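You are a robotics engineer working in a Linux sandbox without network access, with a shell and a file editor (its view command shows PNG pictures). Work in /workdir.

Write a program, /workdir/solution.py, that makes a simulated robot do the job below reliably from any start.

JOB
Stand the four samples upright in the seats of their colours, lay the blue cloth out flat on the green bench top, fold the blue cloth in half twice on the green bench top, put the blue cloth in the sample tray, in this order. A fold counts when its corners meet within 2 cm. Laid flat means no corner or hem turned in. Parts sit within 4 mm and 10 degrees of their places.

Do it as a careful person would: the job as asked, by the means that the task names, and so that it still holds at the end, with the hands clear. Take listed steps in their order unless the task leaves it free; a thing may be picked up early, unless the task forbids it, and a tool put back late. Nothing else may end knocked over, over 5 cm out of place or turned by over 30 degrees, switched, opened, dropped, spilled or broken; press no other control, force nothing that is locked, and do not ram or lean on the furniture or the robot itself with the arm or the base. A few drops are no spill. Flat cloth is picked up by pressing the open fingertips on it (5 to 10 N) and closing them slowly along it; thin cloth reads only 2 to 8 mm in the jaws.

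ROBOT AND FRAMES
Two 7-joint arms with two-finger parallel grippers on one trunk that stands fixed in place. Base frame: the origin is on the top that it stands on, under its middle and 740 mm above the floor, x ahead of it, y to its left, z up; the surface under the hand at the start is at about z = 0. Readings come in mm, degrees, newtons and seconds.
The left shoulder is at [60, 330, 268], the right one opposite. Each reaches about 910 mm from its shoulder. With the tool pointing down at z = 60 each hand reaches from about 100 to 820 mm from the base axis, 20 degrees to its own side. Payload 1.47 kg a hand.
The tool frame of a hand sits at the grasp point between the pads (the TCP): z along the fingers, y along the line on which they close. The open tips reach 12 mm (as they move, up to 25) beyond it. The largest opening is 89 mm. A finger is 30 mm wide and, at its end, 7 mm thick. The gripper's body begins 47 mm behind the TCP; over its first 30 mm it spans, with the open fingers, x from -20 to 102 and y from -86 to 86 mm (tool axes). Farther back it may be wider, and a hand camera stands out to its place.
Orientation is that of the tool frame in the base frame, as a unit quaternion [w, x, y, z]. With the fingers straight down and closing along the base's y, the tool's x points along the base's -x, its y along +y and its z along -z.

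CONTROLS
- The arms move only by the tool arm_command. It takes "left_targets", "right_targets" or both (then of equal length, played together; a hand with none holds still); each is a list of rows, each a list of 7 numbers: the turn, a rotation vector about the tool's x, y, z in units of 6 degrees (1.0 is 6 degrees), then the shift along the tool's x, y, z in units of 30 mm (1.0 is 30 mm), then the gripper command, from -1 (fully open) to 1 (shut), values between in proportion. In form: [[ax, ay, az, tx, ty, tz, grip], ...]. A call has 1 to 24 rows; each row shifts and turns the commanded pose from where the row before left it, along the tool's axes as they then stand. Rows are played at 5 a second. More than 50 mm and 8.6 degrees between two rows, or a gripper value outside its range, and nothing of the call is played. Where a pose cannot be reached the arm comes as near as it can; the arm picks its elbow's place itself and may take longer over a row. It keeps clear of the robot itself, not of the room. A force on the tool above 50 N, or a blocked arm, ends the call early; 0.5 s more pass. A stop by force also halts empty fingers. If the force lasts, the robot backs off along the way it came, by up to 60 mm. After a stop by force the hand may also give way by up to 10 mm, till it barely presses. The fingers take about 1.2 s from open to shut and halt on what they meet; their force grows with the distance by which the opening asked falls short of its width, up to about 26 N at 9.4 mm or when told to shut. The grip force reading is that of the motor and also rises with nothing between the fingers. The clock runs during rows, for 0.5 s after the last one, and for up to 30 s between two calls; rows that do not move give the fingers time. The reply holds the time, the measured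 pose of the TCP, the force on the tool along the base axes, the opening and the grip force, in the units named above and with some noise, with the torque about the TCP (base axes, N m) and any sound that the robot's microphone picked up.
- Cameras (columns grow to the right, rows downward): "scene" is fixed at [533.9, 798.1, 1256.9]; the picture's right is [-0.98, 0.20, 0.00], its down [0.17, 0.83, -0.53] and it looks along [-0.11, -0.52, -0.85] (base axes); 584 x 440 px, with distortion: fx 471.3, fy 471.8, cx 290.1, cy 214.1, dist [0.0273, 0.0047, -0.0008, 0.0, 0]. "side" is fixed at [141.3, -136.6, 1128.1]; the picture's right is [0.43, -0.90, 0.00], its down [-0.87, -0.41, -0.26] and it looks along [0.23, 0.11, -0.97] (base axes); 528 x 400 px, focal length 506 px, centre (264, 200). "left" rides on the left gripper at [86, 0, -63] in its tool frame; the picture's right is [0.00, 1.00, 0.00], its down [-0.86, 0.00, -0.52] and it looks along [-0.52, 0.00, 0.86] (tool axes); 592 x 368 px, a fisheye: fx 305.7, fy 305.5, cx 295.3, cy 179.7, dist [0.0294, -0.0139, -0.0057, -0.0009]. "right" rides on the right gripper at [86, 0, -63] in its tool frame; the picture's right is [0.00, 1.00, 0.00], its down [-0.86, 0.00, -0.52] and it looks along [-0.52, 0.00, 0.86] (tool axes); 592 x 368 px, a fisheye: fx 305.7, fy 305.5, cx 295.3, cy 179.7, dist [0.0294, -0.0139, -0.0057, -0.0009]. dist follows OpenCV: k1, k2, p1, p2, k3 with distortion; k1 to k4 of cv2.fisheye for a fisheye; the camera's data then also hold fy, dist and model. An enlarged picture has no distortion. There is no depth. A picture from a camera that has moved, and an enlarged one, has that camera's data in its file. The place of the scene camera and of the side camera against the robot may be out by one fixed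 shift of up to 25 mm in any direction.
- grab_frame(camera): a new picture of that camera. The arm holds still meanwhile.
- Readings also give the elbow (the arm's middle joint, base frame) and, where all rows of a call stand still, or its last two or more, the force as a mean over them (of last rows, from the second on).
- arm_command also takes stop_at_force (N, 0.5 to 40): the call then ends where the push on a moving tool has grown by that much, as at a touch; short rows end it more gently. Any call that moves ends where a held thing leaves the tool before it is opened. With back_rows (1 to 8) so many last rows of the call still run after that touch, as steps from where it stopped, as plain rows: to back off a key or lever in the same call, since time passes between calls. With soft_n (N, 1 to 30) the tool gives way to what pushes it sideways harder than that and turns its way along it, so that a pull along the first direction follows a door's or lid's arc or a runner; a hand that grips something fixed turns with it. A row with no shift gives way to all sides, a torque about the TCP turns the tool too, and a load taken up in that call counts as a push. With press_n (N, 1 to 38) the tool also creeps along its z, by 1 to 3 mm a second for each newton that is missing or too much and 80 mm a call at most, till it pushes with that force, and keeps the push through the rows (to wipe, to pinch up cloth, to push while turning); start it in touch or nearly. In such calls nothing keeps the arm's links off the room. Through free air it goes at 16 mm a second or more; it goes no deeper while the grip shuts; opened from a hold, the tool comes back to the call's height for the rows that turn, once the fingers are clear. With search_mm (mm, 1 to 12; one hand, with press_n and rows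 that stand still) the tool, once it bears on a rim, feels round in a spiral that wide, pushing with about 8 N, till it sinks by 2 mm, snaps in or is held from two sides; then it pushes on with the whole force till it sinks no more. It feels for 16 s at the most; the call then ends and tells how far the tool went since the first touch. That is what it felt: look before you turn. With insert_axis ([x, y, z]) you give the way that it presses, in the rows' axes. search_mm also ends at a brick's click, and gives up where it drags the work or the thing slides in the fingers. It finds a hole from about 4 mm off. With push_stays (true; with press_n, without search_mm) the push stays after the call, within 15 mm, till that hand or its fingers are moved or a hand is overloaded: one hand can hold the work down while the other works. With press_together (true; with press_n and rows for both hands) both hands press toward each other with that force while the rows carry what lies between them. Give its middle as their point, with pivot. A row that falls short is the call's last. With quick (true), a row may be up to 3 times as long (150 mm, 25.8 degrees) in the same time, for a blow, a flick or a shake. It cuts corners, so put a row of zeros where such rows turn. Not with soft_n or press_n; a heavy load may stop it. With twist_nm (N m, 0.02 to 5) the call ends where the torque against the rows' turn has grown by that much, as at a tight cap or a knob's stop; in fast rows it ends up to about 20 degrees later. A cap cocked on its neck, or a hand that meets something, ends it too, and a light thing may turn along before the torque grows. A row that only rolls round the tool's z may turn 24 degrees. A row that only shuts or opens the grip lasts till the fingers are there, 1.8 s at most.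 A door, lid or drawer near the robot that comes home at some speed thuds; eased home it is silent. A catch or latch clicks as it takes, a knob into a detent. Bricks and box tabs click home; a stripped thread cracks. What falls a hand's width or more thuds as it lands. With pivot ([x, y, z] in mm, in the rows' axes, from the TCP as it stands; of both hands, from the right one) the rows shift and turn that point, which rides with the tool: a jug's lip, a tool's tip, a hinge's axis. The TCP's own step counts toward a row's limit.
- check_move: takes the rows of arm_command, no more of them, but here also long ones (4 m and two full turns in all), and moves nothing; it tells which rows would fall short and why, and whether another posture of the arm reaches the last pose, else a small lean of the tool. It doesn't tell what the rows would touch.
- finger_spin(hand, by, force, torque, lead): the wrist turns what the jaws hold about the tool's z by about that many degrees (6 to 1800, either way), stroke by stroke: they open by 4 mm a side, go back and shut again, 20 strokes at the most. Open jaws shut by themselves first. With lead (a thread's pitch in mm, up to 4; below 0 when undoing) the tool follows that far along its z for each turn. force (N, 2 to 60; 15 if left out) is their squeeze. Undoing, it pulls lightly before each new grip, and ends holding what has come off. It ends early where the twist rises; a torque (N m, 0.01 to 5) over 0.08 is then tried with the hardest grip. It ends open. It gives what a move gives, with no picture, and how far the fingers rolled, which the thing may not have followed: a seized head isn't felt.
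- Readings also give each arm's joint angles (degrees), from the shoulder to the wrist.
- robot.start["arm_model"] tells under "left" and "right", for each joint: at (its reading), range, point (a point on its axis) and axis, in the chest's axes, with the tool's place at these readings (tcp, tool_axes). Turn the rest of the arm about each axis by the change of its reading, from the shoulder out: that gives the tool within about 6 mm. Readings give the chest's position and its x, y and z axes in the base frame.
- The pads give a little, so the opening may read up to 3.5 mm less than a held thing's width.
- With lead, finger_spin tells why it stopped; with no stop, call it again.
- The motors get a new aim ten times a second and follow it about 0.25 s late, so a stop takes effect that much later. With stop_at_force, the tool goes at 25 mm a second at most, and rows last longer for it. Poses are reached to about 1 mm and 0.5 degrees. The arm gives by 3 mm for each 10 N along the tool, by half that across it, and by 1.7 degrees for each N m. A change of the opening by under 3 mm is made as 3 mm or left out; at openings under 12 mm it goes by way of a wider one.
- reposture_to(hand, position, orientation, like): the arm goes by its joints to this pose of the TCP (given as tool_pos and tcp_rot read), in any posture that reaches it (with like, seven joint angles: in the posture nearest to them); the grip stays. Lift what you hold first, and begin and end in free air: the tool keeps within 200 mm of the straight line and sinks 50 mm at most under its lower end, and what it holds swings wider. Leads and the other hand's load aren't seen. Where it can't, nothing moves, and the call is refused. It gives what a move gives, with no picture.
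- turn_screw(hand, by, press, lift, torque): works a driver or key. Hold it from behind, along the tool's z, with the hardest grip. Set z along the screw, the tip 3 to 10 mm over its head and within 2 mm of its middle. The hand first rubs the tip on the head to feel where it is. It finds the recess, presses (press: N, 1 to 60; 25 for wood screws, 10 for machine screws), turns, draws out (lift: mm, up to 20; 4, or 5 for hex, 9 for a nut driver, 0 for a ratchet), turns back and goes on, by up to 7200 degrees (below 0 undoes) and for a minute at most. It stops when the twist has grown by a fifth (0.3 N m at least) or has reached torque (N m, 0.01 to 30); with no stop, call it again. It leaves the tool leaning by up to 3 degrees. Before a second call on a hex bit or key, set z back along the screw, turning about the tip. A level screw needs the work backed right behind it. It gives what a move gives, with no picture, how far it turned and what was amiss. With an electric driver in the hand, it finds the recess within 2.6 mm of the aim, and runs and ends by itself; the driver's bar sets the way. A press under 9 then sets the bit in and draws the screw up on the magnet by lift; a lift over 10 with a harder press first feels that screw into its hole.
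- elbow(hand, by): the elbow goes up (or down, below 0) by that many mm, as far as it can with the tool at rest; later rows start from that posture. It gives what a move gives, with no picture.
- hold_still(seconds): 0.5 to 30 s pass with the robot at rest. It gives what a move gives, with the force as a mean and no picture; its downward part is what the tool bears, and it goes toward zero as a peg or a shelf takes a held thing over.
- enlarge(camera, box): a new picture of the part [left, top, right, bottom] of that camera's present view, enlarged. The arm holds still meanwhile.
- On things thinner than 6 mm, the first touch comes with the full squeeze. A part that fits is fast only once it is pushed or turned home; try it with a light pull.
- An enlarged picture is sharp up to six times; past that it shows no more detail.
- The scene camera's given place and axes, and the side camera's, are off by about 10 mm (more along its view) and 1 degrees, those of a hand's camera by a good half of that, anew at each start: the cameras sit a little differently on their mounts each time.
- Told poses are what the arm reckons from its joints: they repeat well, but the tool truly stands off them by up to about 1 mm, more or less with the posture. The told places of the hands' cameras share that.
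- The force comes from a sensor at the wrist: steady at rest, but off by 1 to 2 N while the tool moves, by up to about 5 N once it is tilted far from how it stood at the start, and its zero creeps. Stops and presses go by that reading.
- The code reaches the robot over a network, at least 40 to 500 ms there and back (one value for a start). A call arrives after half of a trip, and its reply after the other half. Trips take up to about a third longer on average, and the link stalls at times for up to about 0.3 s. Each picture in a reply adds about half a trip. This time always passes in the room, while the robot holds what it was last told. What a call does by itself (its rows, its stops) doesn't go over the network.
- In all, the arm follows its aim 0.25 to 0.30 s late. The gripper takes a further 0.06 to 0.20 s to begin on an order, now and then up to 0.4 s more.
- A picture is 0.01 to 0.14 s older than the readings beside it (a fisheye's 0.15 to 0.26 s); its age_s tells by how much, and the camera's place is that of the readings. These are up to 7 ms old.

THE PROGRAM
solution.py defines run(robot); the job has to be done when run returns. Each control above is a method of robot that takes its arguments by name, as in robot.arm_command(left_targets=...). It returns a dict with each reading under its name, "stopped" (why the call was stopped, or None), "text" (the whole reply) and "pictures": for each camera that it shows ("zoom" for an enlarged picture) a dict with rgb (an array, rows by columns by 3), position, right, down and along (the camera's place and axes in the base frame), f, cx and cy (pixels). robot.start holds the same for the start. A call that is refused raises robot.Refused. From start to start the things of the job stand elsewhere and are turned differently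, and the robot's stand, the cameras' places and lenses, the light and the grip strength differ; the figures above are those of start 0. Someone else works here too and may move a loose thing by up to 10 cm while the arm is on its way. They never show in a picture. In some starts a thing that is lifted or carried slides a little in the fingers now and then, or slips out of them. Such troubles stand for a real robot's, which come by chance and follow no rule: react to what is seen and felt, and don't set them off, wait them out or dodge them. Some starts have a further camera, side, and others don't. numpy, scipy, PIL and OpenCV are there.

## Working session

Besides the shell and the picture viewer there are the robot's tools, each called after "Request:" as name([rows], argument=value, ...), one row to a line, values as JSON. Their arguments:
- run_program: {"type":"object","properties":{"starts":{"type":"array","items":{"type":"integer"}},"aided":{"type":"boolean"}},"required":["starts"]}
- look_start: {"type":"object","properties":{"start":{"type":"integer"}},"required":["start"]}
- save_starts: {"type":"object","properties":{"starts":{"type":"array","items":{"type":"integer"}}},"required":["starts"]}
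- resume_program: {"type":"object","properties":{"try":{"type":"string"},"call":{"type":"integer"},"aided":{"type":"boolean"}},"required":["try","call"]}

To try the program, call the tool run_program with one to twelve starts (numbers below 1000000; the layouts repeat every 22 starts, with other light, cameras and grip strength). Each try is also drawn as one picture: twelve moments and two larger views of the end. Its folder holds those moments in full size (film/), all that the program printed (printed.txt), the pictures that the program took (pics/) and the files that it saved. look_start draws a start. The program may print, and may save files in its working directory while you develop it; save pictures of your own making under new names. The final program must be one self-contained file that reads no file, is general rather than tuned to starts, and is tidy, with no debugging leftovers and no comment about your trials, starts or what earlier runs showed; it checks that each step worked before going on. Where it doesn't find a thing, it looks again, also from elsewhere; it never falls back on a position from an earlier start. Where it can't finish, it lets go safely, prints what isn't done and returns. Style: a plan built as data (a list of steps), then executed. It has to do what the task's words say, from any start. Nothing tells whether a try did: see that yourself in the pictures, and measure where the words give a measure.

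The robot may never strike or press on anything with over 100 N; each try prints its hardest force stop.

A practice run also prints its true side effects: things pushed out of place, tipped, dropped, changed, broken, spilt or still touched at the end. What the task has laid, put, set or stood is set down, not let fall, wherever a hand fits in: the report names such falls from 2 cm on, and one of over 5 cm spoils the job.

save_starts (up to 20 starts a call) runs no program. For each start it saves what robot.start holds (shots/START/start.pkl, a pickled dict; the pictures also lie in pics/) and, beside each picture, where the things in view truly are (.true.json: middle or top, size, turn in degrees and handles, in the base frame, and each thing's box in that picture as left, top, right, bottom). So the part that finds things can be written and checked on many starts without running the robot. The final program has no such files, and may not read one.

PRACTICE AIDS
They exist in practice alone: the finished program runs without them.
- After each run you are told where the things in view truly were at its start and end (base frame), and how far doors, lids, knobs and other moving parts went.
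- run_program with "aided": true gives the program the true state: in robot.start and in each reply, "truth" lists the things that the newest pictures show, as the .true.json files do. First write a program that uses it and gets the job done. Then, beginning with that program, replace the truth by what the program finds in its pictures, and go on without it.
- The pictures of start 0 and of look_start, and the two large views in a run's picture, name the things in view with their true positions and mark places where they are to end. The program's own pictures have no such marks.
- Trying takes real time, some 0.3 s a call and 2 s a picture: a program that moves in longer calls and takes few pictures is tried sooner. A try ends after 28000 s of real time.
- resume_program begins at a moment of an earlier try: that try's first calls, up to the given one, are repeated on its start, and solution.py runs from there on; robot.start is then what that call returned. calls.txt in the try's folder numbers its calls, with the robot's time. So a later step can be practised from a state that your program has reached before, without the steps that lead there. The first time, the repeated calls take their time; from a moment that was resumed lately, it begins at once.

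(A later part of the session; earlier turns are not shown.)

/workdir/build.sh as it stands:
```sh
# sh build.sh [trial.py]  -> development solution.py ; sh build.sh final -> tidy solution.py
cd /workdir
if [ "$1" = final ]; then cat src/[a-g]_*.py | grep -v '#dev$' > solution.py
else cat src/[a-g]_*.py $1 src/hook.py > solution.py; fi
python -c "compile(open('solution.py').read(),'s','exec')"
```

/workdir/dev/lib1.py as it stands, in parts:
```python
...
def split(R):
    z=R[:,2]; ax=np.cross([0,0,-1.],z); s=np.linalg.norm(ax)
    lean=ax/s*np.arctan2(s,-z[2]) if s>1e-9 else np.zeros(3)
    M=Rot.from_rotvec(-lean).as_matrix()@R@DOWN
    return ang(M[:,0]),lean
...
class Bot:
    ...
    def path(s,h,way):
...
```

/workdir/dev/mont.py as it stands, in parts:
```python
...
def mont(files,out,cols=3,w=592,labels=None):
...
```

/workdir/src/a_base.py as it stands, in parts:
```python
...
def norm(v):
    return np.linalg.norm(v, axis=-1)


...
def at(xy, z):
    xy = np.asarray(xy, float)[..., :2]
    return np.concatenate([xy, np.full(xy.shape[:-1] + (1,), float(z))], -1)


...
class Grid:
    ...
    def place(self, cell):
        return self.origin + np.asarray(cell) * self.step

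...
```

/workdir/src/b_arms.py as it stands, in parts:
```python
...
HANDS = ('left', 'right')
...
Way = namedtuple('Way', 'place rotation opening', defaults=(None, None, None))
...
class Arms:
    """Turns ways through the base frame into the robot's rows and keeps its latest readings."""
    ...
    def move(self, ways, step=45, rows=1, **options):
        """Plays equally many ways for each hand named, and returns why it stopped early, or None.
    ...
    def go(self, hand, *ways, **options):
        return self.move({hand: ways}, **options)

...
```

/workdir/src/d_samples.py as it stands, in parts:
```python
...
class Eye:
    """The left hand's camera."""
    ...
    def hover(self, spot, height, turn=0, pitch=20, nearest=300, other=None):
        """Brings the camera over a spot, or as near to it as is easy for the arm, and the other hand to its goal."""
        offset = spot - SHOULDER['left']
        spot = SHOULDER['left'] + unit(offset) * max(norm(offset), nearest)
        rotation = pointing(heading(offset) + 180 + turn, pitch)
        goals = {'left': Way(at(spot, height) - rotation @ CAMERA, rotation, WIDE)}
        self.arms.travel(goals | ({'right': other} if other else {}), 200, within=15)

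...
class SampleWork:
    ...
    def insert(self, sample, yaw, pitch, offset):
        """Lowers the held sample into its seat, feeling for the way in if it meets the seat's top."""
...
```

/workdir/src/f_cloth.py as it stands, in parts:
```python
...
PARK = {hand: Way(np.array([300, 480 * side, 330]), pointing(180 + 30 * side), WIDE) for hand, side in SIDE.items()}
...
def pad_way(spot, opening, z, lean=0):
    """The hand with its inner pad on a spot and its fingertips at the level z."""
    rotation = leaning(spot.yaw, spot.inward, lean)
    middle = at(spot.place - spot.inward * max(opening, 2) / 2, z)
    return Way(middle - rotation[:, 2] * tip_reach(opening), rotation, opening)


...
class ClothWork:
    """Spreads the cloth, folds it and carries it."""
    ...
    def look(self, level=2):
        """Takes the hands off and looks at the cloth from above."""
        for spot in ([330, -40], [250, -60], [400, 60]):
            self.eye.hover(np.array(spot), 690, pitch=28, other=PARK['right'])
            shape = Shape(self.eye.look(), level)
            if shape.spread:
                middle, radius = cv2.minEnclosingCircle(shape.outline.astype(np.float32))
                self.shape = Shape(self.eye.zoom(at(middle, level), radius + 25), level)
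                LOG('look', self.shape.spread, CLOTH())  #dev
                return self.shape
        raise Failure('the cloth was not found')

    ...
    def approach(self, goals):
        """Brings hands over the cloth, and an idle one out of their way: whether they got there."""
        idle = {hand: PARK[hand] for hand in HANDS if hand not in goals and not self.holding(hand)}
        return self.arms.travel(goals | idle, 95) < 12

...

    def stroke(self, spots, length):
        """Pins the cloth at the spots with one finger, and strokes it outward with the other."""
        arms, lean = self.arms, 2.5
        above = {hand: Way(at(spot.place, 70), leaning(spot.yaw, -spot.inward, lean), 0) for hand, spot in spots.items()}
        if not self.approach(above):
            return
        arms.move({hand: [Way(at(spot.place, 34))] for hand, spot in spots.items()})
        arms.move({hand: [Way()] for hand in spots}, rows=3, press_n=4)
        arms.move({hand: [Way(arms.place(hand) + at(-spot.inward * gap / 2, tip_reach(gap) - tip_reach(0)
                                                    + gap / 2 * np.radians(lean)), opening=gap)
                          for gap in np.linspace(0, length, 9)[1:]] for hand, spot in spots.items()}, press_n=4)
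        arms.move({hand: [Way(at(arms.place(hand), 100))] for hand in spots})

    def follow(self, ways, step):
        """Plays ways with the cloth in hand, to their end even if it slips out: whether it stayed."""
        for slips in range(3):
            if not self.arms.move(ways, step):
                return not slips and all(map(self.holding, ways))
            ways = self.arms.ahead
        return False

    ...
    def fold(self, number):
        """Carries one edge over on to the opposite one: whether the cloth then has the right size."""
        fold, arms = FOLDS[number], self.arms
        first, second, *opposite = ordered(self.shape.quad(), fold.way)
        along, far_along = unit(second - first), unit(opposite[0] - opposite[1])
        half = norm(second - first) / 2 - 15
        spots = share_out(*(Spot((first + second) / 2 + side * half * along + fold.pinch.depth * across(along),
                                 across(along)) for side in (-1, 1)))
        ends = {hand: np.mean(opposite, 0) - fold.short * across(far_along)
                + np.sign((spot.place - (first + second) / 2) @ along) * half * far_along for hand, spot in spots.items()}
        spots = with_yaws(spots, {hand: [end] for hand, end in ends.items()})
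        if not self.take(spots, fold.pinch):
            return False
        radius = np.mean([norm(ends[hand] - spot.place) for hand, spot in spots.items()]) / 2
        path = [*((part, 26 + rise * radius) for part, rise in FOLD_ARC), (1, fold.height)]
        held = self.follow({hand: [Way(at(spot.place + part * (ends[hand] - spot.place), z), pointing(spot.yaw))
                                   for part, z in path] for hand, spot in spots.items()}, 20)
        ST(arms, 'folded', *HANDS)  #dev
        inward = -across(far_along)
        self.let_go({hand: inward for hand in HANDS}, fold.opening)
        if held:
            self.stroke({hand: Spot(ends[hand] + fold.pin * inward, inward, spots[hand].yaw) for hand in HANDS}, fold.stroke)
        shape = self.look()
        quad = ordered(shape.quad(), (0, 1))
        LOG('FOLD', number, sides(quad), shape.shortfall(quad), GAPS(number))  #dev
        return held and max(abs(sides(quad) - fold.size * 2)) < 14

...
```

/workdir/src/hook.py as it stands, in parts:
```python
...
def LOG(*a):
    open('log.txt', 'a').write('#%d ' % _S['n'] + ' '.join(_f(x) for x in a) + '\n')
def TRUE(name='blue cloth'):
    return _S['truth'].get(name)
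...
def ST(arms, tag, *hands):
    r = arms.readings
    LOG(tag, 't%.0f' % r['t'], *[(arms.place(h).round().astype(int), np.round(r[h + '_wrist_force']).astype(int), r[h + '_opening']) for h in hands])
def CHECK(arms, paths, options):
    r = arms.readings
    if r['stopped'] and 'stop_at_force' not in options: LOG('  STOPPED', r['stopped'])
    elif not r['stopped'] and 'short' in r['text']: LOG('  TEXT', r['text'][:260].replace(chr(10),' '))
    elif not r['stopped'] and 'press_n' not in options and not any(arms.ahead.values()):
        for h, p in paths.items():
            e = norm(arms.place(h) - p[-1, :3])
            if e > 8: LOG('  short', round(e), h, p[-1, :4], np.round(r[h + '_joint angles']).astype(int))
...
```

View /workdir/v/m.png

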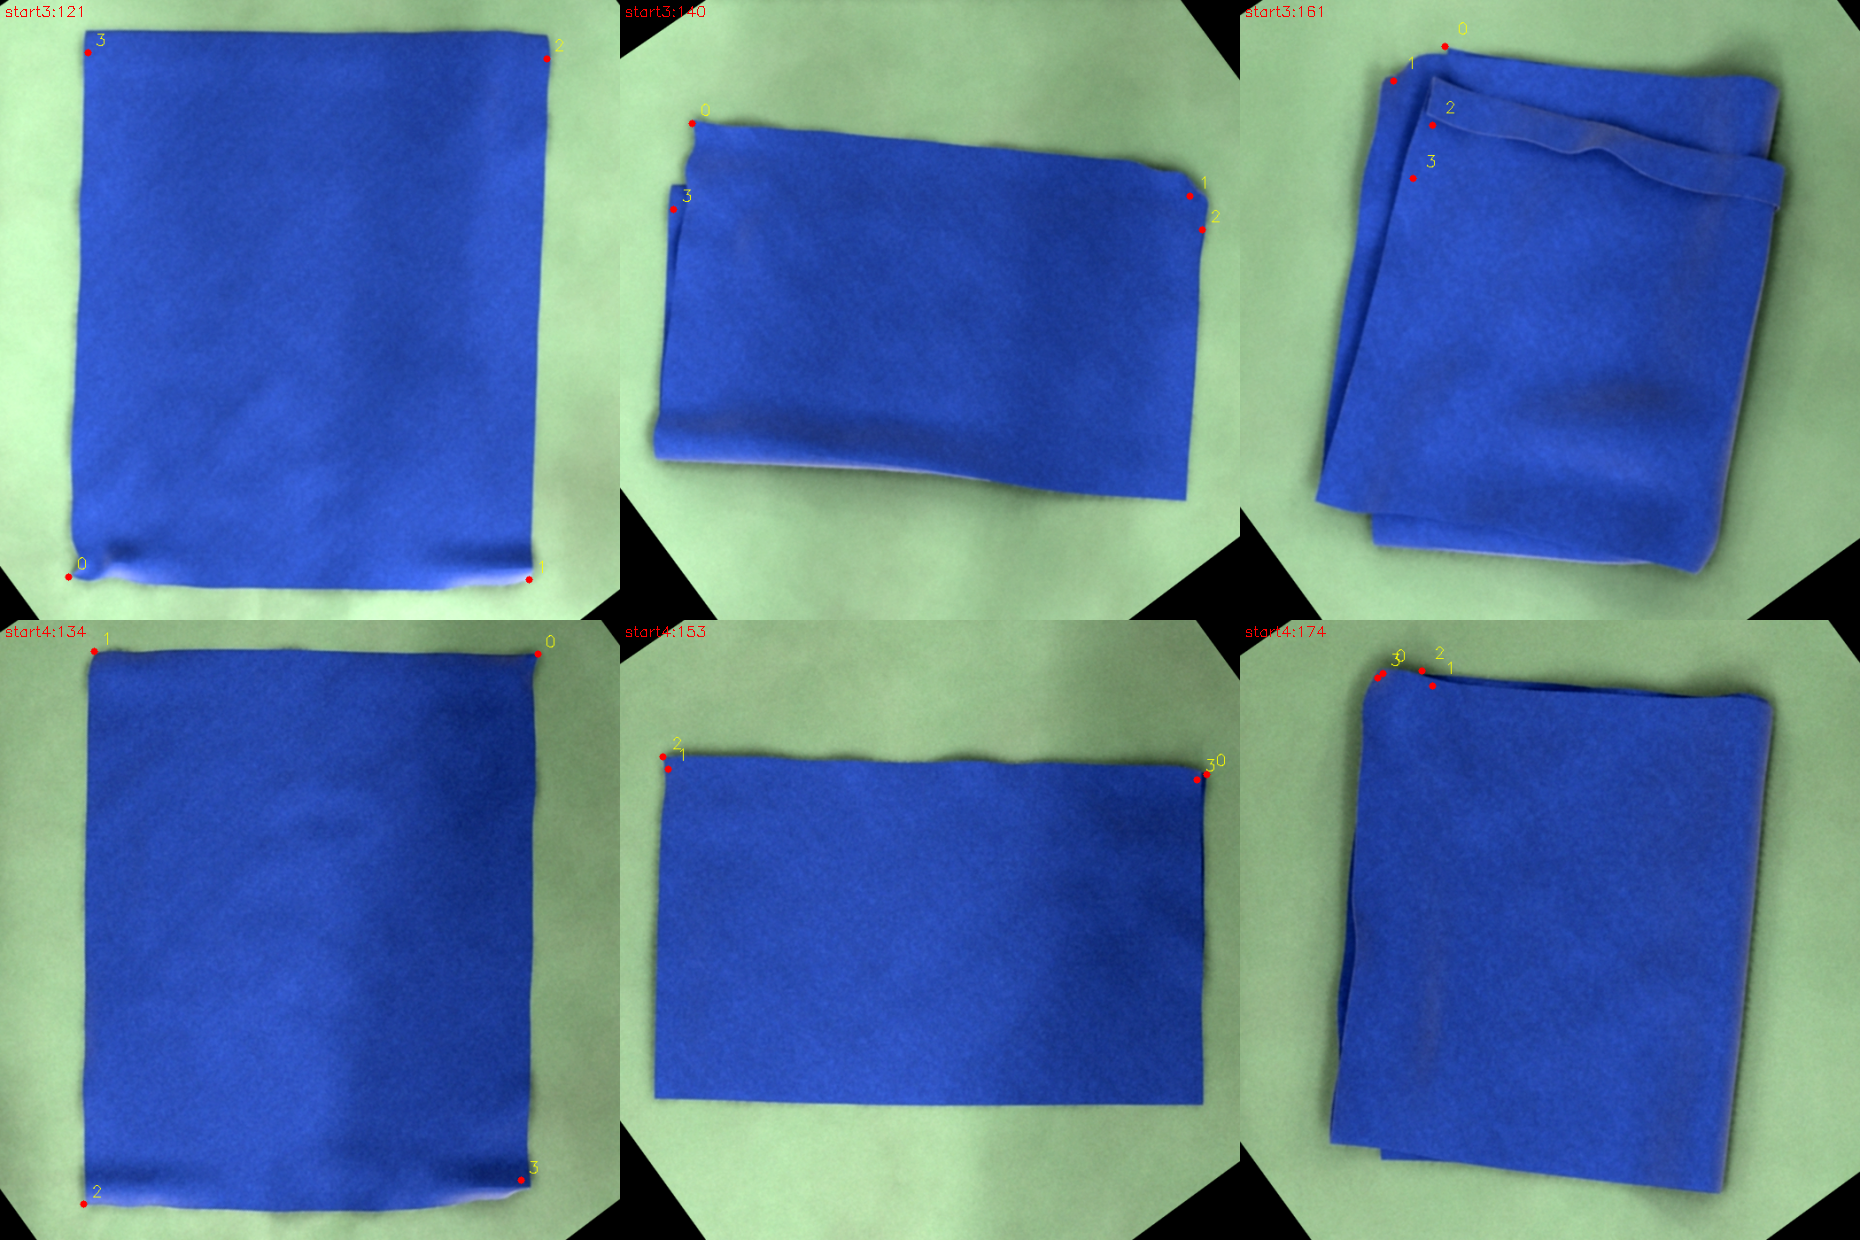

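```bash
cd /workdir && grep -h survey runs/042_start3/log.txt runs/042_start4/log.txt | cut -c1-80; python - <<'E'
s=open('src/f_cloth.py').read()
def sub(a,b,new):
    global s
    i=s.index(a); j=s.index(b,i); s=s[:i]+new+s[j:]
sub("    def stroke(self","    def follow(self",'''    def stroke(self, spots, length, rise=2.5, force=6):
        """Pins the cloth at the spots with one finger, and strokes outward with the other, just above it."""
        def way(hand, gap, z):
            return pad_way(spots[hand], gap, z, -np.degrees(rise / (gap + 7)))

        arms = self.arms
        if not self.approach({hand: way(hand, 14, 50) for hand in spots}):
            return
        arms.move({hand: [way(hand, 14, 10)] for hand in spots})
        arms.move({hand: [Way()] for hand in spots}, rows=4, press_n=force)
        CS('pinned')  #dev
        levels = {hand: arms.place(hand)[2] - way(hand, 14, 0).place[2] for hand in spots}
        arms.move({hand: [way(hand, gap, level) for gap in np.linspace(14, length, 13)[1:]]
                   for hand, level in levels.items()}, press_n=force)
        CS('stroked')  #dev
        arms.move({hand: [Way(at(arms.place(hand), 100))] for hand in spots})
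        CS('lifted')  #dev

''')
s=s.replace('''            self.eye.hover(np.array(spot), 690, pitch=28, other=PARK['right'])
''','''            self.eye.hover(np.array(spot), 690, pitch=28, other=PARK['right'])
''')
s=s.replace('''        """Takes the hands off and looks at the cloth from above."""
''','''        """Takes the hands off and looks at the cloth from above."""
        right = self.arms.place('right')
        if right[1] > -150:
            self.arms.go('right', Way(at(right, max(right[2], 120))), Way(np.array([max(right[0], 330), -220, 200])))
''')
s=s.replace("        ST(arms, 'folded', *HANDS)  #dev\n","        ST(arms, 'folded', *HANDS); CS('landed')  #dev\n")
s=s.replace("        if held:\n            self.stroke(","        CS('released')  #dev\n        if held:\n            self.stroke(")
s=s.replace("        radius = np.mean([norm(ends","        CS('taken')  #dev\n        radius = np.mean([norm(ends")
open('src/f_cloth.py','w').write(s)
s=open('src/hook.py').read()
s=s.replace("r['text'][:260].replace(chr(10),' ')","[l for l in r['text'].split(chr(10)) if 'short' in l][0][:330]")
s+='''def CS(tag):
    if TRUE(): LOG('  ', tag, np.array(TRUE()['own_corners']).round().astype(int))
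'''
open('src/hook.py','w').write(s)
E
cat > dev/e25.py <<'E'

def trial(robot):
    arms = Arms(robot); eye = Eye(arms); cw=ClothWork(arms,eye)
    eye.mount=np.array(MOUNT)
    st=cw.stroke
    def stroke(spots,length):
        for h in HANDS: robot.enlarge(camera=h,box=[200,90,390,280])
        st(spots,length,RISE,FORCE)
    cw.stroke=stroke
    cw.look(); cw.fold(1); cw.fold(2)
E
cat > dev/x.sh <<'E'
# sh dev/x.sh exp.py run "PARAMS"
cd /workdir; M=$(grep -h survey runs/$2/log.txt | head -1 | grep -oE '\[[^]]*\]' | head -1)
(echo; echo "MOUNT=$M"; echo "$3"; cat dev/$1) > /tmp/x.py; sh build.sh /tmp/x.py
E
sh dev/x.sh e25.py 042_start3 "RISE=2.5; FORCE=6"
```

```text
#16 survey 24 [-0.63,0.05,-0.20,-2.2,5.3,16.1] ([95.4,599],199) {end cap:[141,58
#16 survey 24 [0.24,0.90,0.08,-0.95,-0.74,-4.9] ([257,699],273) {end cap:[279,74
```

Request:
resume_program(try="042_start3", call=96, aided=true)

```text
start 3: the program ran to its end; ended at 287 s after 49 calls; force stops 3, the hardest at 174 N; side effects: none; picture: runs/043_start3/film.png
truly, at the start (base frame, mm): green handle middle [58.0, 554.0, 30.0], turned -161.0 degrees; red runner middle [31.0, 646.0, 20.0], turned -161.0 degrees; brass ferrule middle [114.0, 680.0, 27.0], turned -161.0 degrees; black end cap middle [141.0, 589.0, 16.0], turned -161.0 degrees; blue cloth middle [171.0, -41.0, 23.0], its own corners [[192.0, -47.0, 9.0], [187.0, -146.0, 29.0], [211.0, -95.0, 53.0], [71.0, 73.0, 2.0]], 23% lying open; green bench top top [295.0, 245.0, 0.0], turned -90.0 degrees; sample tray top [95.0, 599.0, 4.0], turned -161.0 degrees; sample tray middle [85.0, 627.0, 14.0], turned -161.0 degrees
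truly, at the end (base frame, mm): green handle middle [58.0, 554.0, 30.0], turned -161.0 degrees; red runner middle [31.0, 646.0, 20.0], turned -161.0 degrees; brass ferrule middle [114.0, 680.0, 27.0], turned -161.0 degrees; black end cap middle [141.0, 589.0, 16.0], turned -161.0 degrees; blue cloth middle [516.0, -18.0, 2.0], its own corners [[621.0, 137.0, 10.0], [598.0, -173.0, 18.0], [601.0, -176.0, 1.0], [598.0, 134.0, 1.0]], 51% lying open; green bench top top [295.0, 245.0, 0.0], turned -90.0 degrees; sample tray top [95.0, 599.0, 4.0], turned -161.0 degrees
```

```bash
cd /workdir && cat runs/043_start3/log.txt | cut -c1-250; python - <<'E'
import sys,glob,cv2; sys.path.insert(0,'dev'); from mont import mont
f=sorted(glob.glob('runs/043_start3/p*.jpg')); f=[x for x in f if cv2.imread(x).shape[0]==cv2.imread(x).shape[1] or 1]
mont([cv2.imread(x) for x in f],'v/m.png',5,380,[x[-8:-4] for x in f])
E
```

```text
#5 look 1.02 (((208,150,1),(209,-156,1),(589,-172,1),(593,136,1)),0.97,13.0)
#10 pinched t225 ([245,136,26],[0,0,2],2.0) ([239,-143,26],[-2,0,6],2.0)
#10    taken [[244,150,1],[238,-156,1],[592,-173,1],[594,136,1]]
#12 folded t232 ([570,122,33],[0,0,1],2.0) ([571,-157,33],[0,0,-1],2.0)
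#12    landed [[570,136,7],[571,-170,8],[596,-173,1],[600,129,1]]
#14    released [[561,137,8],[561,-172,3],[596,-173,1],[599,132,1]]
#19    pinned [[566,137,2],[572,-170,5],[601,-175,1],[600,132,1]]
#20    stroked [[602,135,19],[594,-172,18],[601,-176,1],[598,133,1]]
#21    lifted [[621,137,10],[594,-173,18],[600,-176,1],[598,134,1]]
#26 look 0.53 (((621,137,10),(594,-173,18),(600,-176,1),(598,134,1)),0.50,19.0)
#26 FOLD 1 [192,310,205,314] [1.73,11.7,0.61,4.1] ([23.0,3.0,9.0],[-6.0,3.0,17.0])
#28   TEXT left hand out of reach, approached as far as the arm can: row 7 (row 7: the arm is stretched; short by 21.0 mm and 2.0 degrees)
#29   TEXT left hand out of reach, approached as far as the arm can: row 1 (row 1: the arm is stretched; short by 22.0 mm and 2.0 degrees)
#30   TEXT left hand out of reach, approached as far as the arm can: row 1 (row 1: the arm is stretched; short by 21.0 mm and 2.0 degrees)
#31   TEXT left hand out of reach, approached as far as the arm can: row 1 (row 1: the arm is stretched; short by 20.0 mm and 2.0 degrees)
#32   TEXT left hand out of reach, approached as far as the arm can: row 1 (row 1: the arm is stretched; short by 4.0 mm and 0.0 degrees)
#33   TEXT left hand out of reach, approached as far as the arm can: row 1 (row 1: the arm is stretched; short by 26.0 mm and 0.0 degrees)
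#34   TEXT left hand out of reach, approached as far as the arm can: row 3 (row 3: the arm is stretched; short by 4.0 mm and 0.0 degrees)
#35   TEXT left hand out of reach, approached as far as the arm can: row 1 (row 1: the arm is stretched; short by 17.0 mm and 1.0 degrees)
#36   TEXT left hand out of reach, approached as far as the arm can: row 1 (row 1: the arm is stretched; short by 15.0 mm and 1.0 degrees)
#37   TEXT left hand out of reach, approached as far as the arm can: row 1 (row 1: the arm is stretched; short by 16.0 mm and 1.0 degrees)
#38   TEXT left hand out of reach, approached as far as the arm can: row 1 (row 1: the arm is stretched; short by 4.0 mm and 0.0 degrees)
#39   TEXT left hand out of reach, approached as far as the arm can: row 1 (row 1: the arm is stretched; short by 26.0 mm and 0.0 degrees)
#40   TEXT left hand out of reach, approached as far as the arm can: row 3 (row 3: the arm is stretched; short by 3.0 mm and 0.0 degrees)
#41   TEXT left hand out of reach, approached as far as the arm can: row 1 (row 1: the arm is stretched; short by 14.0 mm and 1.0 degrees)
#42   TEXT left hand out of reach, approached as far as the arm can: row 1 (row 1: the arm is stretched; short by 13.0 mm and 1.0 degrees)
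#43   TEXT left hand out of reach, approached as far as the arm can: row 1 (row 1: the arm is stretched; short by 12.0 mm and 1.0 degrees)
#44   STOPPED stopped in row 2 (left hand): the force on the tool passed its limit at 50 N (the readings are from after the stop); the commanded pose is now the measured one
#45   STOPPED stopped in row 2 (left hand): the force on the tool passed its limit at 174 N (the readings are from after the stop); the commanded pose is now the measured one
#46   STOPPED stopped in row 3 (left hand): the force on the tool passed its limit at 54 N (the readings are from after the stop) (hand on the other arm); the commanded pose is now the measured one
#47   STOPPED stopped in row 1 (left hand): the arm was blocked (hand on the other arm); the commanded pose is now the measured one
#47 pinched t284 ([618,-171,56],[-7,-3,-1],0.00) ([395,-160,36],[0,0,-1],0.00)
#48   TEXT left hand out of reach, approached as far as the arm can: row 4 (row 4: the arm is stretched; short by 3.0 mm and 0.0 degrees)
#49   TEXT left hand out of reach, approached as far as the arm can: row 1 (row 1: the arm is stretched; short by 11.0 mm and 0.0 degrees)
#49 END real 516
```

View /workdir/v/m.png

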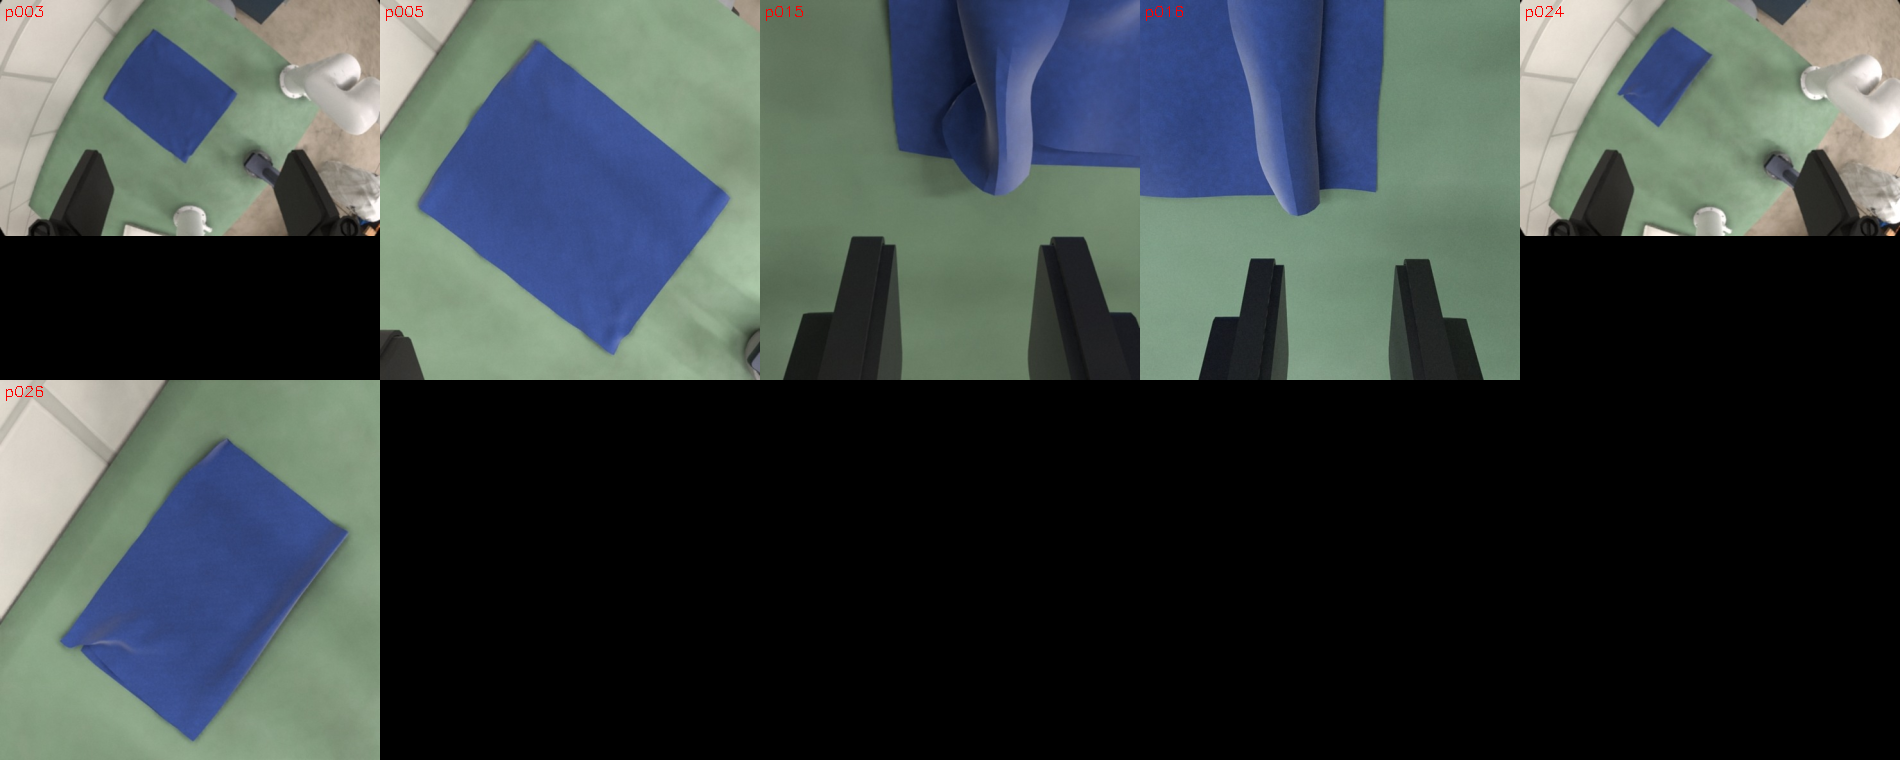

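```bash
cd /workdir && for k in 16 17 18 19 20 21 22 23; do echo "--- e$k"; cat dev/e$k.py | cut -c1-230; done; for r in 019 020 021 022 023 024 025 026 027; do echo "== $r"; grep -E 'pinched|#.* v|hang|laid' runs/${r}_start0/log.txt | sed -E 's/real [0-9]+//; s/, \[[-0-9., ]*\], ([0-9.]+)\)/ \1)/g' | tr -d ' ' | cut -c1-190; done
```

```text
--- e16
def run(robot):
    b=Bot(robot)
    b.move({'left':[([450,200,200],ori(180))],'right':[([300,-50,200],ori(0))]}); b.st('p','left','right')
    fold3(b,{'left':np.array([592.,141]),'right':np.array([398.,148])},{'left':np.array([578.,-169]),'right':np.array([390.,-169])},unit([-0.05,-1]),{'left':177,'right':-3},zl=35)
    view2(b,'right',[390,-10],'v2')
--- e17
def run(robot):
    b=Bot(robot); h='left'
    b.move({'left':[([450,200,200],ori(180))],'right':[PARK['right']]})
    n=unit([-0.05,-1]); p=np.array([576.,138])+40*n; R=ori(177); w=44; box=[245,175,345,275]
    g=opening2g(w)
    b.go(h,(P3(p-n*w/2,90),R,g),(P3(p-n*w/2,tip(w)+3),R,g))
    b.go(h,(None,None,g),n=2,press_n=6); b.snap(h,'z44',box)
    for o in (34,24,15,0):
        b.go(h,(b.pose(h)[0]+P3(n*(w-max(o,2))/2,0),None,opening2g(o)),n=2,ramp=True,press_n=6); w=o; b.st('o%d'%o,h); b.snap(h,'z%02d'%o,box)
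    b.go(h,(b.pose(h)[0]+[0,0,12],None)); b.st('lift',h); b.snap(h,'zl',box)
    b.go(h,(b.pose(h)[0]+[0,-15,25],None)); b.st('lift',h); b.snap(h,'zm',box)
--- e18
def run(robot):
    b=Bot(robot); K={'left':(1,2),'right':(0,3)}
    for edge,w,force in ((12,36,6),(12,44,6),(12,30,6),(18,40,6),(12,40,10),(12,52,6),(8,36,9),(14,36,4)):
        C=b.corners()[:,:2]; sp={}; n={}
        for h in K:
            n[h]=np.array([0.,-S[h]]); c=C[list(K[h])]
            p=np.array([c[:,0].min()-15,S[h]*(S[h]*c[:,1]).min()])+(edge+w)*n[h]
            sp[h]=(p,n[h],ori(180))
        pinch4(b,sp,width=w,force=force)
        b.move(both(lambda h:[(b.pose(h)[0]+P3(n[h]*15,50),None)]),step=15); b.st('LIFT %d %d %d'%(edge,w,force),'left','right')
        b.move(both(lambda h:[(b.pose(h)[0]+P3(-n[h]*(15+w*0.7),-46),None)]),step=15)
        b.move(both(lambda h:[(None,None,opening2g(40)),(b.pose(h)[0]+[0,0,50],None)]),n=3); b.st('rel')
--- e19
def run(robot):
    b=Bot(robot); K={'left':(1,2),'right':(0,3)}
    print(lean_ori(180,np.array([0,1.]),5)[:,1:].round(2).tolist())
    for gap,dep,lean,force in ((8,40,(3,6),8),(8,40,(5,5),8),(8,48,(3,6),8),(8,34,(3,6),8),(8,40,(2,2),12),(8,40,(4,10),8)):
        C=b.corners()[:,:2]; sp={}; n={}
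        for h in K:
            n[h]=np.array([0.,-S[h]]); c=C[list(K[h])]
            p=np.array([c[:,0].min()-13,S[h]*(S[h]*c[:,1]).max()])+dep*n[h]
            sp[h]=(p,n[h],180)
        if sp['left'][0][1]-sp['right'][0][1]<190: break
        pinch6(b,sp,width=dep+gap,force=force,lean=lean)
        b.move(both(lambda h:[(b.pose(h)[0]+P3(-n[h]*3,45),ori(180))]),step=15); b.st('LIFT %d %d %s %d'%(gap,dep,lean,force),'left','right')
        b.move(both(lambda h:[(P3(sp[h][0]-n[h]*8,34),None)]),step=15)
        b.move(both(lambda h:[(b.pose(h)[0]-P3(n[h]*25,0),None,opening2g(50)),(b.pose(h)[0]-P3(n[h]*25,-50),None)]),n=3,ramp=True); b.st('rel')
--- e20
def run(robot):
    b=Bot(robot)
    b.move({'left':[([450,150,200],ori(90))],'right':[PARK['right']]}); b.st('p','left','right')
    carry(b,np.array([585.,-152]),unit([-1,0.04]),88,58,230)
--- e21
def run(robot):
    b=Bot(robot); h='left'
    T=b.truth('sample tray','top') or [t for t in robot.start['truth'] if t['name']=='sample tray'][0]
    c=np.array([352.,393]); ya=-18; ex=dirv(ya); ey=dirv(ya+90)
    def look(tag,at,H,yaw,pitch,boxes,back=0):
        R=ori(yaw,pitch); cam=P3(at+back*dirv(yaw),H)
        if tag=='d': b.go(h,(P3(cam,200),R))
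        b.go(h,(cam-R@[86,0,-63],R,-1)); f=b.snap(h,tag); b.st(tag,h)
        for k,(p,half) in enumerate(boxes): b.snap(h,tag+str(k),f.box(p,half))
    s=c-165*ey
    look('a',c-50*ey,380,180+ya,20,[(P3(c-40*ey,10),190)])
    look('b',s,230,90+ya,20,[(P3(s,20),125)]+[(P3(s+ex*k*57,15),30) for k in(-1.5,-.5,.5,1.5)])
    look('c',c-20*ey,200,90+ya,0,[(np.array(t['centre']),40) for t in robot.start['truth'] if t['name'].split()[-1] in('handle','runner','ferrule','cap')],back=-60)
    look('d',s,150,90+ya,-15,[(P3(s+ex*k*57,20),40) for k in(-1.5,-.5,.5,1.5)],back=-170)
--- e22
def run(robot):
    b=Bot(robot); h='left'
    a=60
    b.move({'left':[(P3(SH[h]+300*dirv(a),200),ori(a+180))],'right':[PARK['right']]}); b.st('p',h)
    for rel in (180,90,270,135,225):
        for r in (200,160,120):
            t=probe(b,{h:[(P3(SH[h]+260*dirv(a),130),ori(a+rel)),(P3(SH[h]+r*dirv(a),130),None),(P3(SH[h]+r*dirv(a),40),None)]})
            print(rel,r,t[26:300])
    for rel,r in ((180,120),(90,120),(270,120),(180,150)):
        q=Rot.from_matrix(ori(a+rel)).as_quat()
        try:
            x=b.call('reposture_to',hand=h,position=[*map(float,P3(SH[h]+r*dirv(a),130))],orientation=[float(q[3]),*map(float,q[:3])])
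            print('repo',rel,r,x['t'],x['left_joint angles'],x['left_elbow'],x['stopped'])
            print(probe(b,{h:[(P3(SH[h]+r*dirv(a),40),None),(P3(SH[h]+r*dirv(a),130),None),(P3(SH[h]+250*dirv(a),130),None),(P3(SH[h]+380*dirv(a),130),None),(P3(SH[h]+380*dirv(a),40),None)]})[:300])
            b.snap('scene','s%d_%d'%(rel,r))
        except robot.Refused as e: print('refused',rel,r,e)
--- e23
def run(robot):
    b=Bot(robot); h='left'
    def look(tag,cam,yaw,pitch,box=None):
        R=ori(yaw,pitch); b.go(h,(cam-R@[86,0,-63],R,-1),(None,None),(None,None)); b.st(tag,h)
        print('   err',(b.pose(h)[0]-(cam-R@[86,0,-63])).round(1),b.last['left_joint angles'])
        f=Cam(dict(rgb=np.zeros((368,592,3)),position=cam,right=R[:,1],down=R@[-.856,0,-.517],along=R@[-.517,0,.856],f=305.7,cx=295.3,cy=179.7,model='fisheye'))
        return b.snap(h,tag,box and f.box(*box))
    p=b.pose('left')[0]; q=b.pose('right')[0]
    b.move({'left':[(P3(p,380),None)],'right':[PARK['right']]})
    look('survey',P3(SH[h]+390*dirv(45),690),225,18)
    t=b.truth('sample tray','top'); ya=t['yaw']; c=np.array(t['top'][:2])-30*dirv(ya+90); a=az(h,c)
    cc=SH[h]+dirv(a)*max(300,np.linalg.norm(c-SH[h]))
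    look('top',P3(cc,520),a+180,22,(P3(c,10),230))
    c=c-20*dirv(ya+90)
    look('l',P3(cc,300),a+95,22,(P3(c,10),160))
    look('r',P3(cc,300),a+265,22,(P3(c,10),160))
    look('o',P3(cc+130*dirv(a),260),a+180,0,(P3(c,10),160))
    look('cloth',P3([330,-40],690),az(h,[330,-40])+180,18)
== 019
== 020
#5pinchedt160.1([576,97,28]10.4)([413,110,27]4.0)([[577,-171,3],[593,100,10],[591,103,0],[577,-167,3]],0.45,19.0)
#23v2t182.4([[585,-168,2],[595,-166,13],[521,-61,35],[584,-164,1]],0.24,36.0)
== 021
== 022
#4pinchedt154.7([575,80,28]2.4)([564,-122,27]2.8)([[581,-140,1],[596,101,2],[590,133,3],[581,-152,1]],0.48,26.0)
#11pinchedt167.8([575,75,28]10.4)([566,-106,27]2.4)([[583,-122,1],[592,92,2],[601,104,1],[583,-132,2]],0.43,29.0)
#18pinchedt179.8([556,60,30]4.8)([571,-110,26]2.0)([[588,-125,1],[575,100,2],[607,102,1],[590,-145,2]],0.43,25.0)
#25pinchedt191.3([551,17,27]2.0)([569,-101,28]2.8)([[585,-117,2],[572,70,2],[609,103,1],[586,-131,2]],0.41,30.0)
#32pinchedt203.2([572,38,27]2.4)([577,-112,27]2.0)([[581,-113,15],[587,38,1],[608,102,1],[587,-157,7]],0.42,28.0)
#39pinchedt214.9([584,22,28]2.8)([573,-85,27]3.6)([[588,-103,1],[595,64,7],[623,85,1],[597,-115,2]],0.38,34.0)
#46pinchedt225.1([582,46,27]3.2)([582,-84,26]2.8)([[597,-100,1],[602,62,3],[630,120,1],[605,-132,4]],0.43,30.0)
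#53pinchedt236.3([594,44,28]10.4)([582,-90,27]2.4)([[601,-106,2],[606,64,2],[631,83,1],[604,-127,2]],0.38,37.0)
== 023
#4pinchedt155.4([580,106,27]10.4)([565,-134,26]3.6)([[569,-135,17],[591,108,6],[590,108,0],[572,-135,0]],0.46,19.0)
#11pinchedt165.6([581,103,27]12.0)([566,-130,26]6.0)([[576,-132,14],[592,106,7],[595,106,4],[582,-129,7]],0.45,21.0)
#18pinchedt177.4([582,98,27]3.2)([570,-120,26]3.6)([[583,-119,8],[593,97,18],[594,97,11],[582,-119,14]],0.44,31.0)
#25pinchedt187.5([580,112,27]11.2)([582,-127,26]3.2)([[605,-126,4],[599,116,16],[597,116,14],[599,-125,9]],0.46,26.0)
#32pinchedt197.1([585,109,27]11.6)([595,-113,26]6.0)([[612,-115,15],[603,110,18],[601,111,10],[602,-113,22]],0.44,32.0)
#39pinchedt207.1([588,105,27]11.6)([598,-121,26]2.8)([[615,-120,11],[603,108,17],[599,108,12],[610,-121,22]],0.45,31.0)
== 024
#5pinchedt160.0([576,97,26]3.2)([410,104,26]3.6)([[579,-172,3],[591,94,5],[585,94,0],[577,-167,2]],0.45,19.0)
#22v2t181.3([[579,-179,2],[585,-179,7],[584,-175,13],[578,-174,1]],0.26,21.0)
== 025
#5pinchedt193.4([542,-99,28]4.4)([[564,-172,1],[568,-164,18],[569,-164,22],[558,-168,1]],0.23,26.0)
#6hangt196.2([423,-89,198]4.4)([[454,-148,149],[460,-153,174],[443,-160,173],[476,22,35]],0.13,195.0)
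#9laidt202.0([478,-37,34]4.4)([[496,-116,1],[504,-109,11],[499,-103,13],[365,82,1]],0.26,41.0)
#17v2t209.8([[495,-120,1],[506,-118,3],[509,-110,6],[365,82,1]],0.28,38.0)
== 026
#5pinchedt192.2([496,-77,28]11.2)([[580,-194,2],[587,-193,10],[584,-186,13],[579,-189,1]],0.22,33.0)
#6hangt194.6([485,-158,154]4.8)([[559,-179,8],[561,-198,17],[563,-200,31],[538,-158,1]],0.09,153.0)
#9laidt198.7([434,-50,36]4.8)([[512,-166,1],[516,-166,12],[522,-151,10],[493,-146,1]],0.2,40.0)
#17v2t206.1([[513,-163,1],[517,-162,12],[524,-147,9],[493,-144,1]],0.23,28.0)
== 027
#5pinchedt193.6([532,-151,28]7.6)([[534,-180,6],[534,-178,11],[534,-174,16],[532,-174,2]],0.22,32.0)
#7hangt196.9([387,-142,230]6.4)([[389,-172,209],[389,-169,214],[389,-166,219],[387,-165,205]],0.09,235.0)
#11laidt204.0([468,-91,35]5.2)([[469,-121,16],[469,-118,21],[469,-114,24],[468,-115,11]],0.22,41.0)
#18v2t211.6([[505,-117,2],[503,-115,6],[503,-110,7],[502,-110,1]],0.24,25.0)
```

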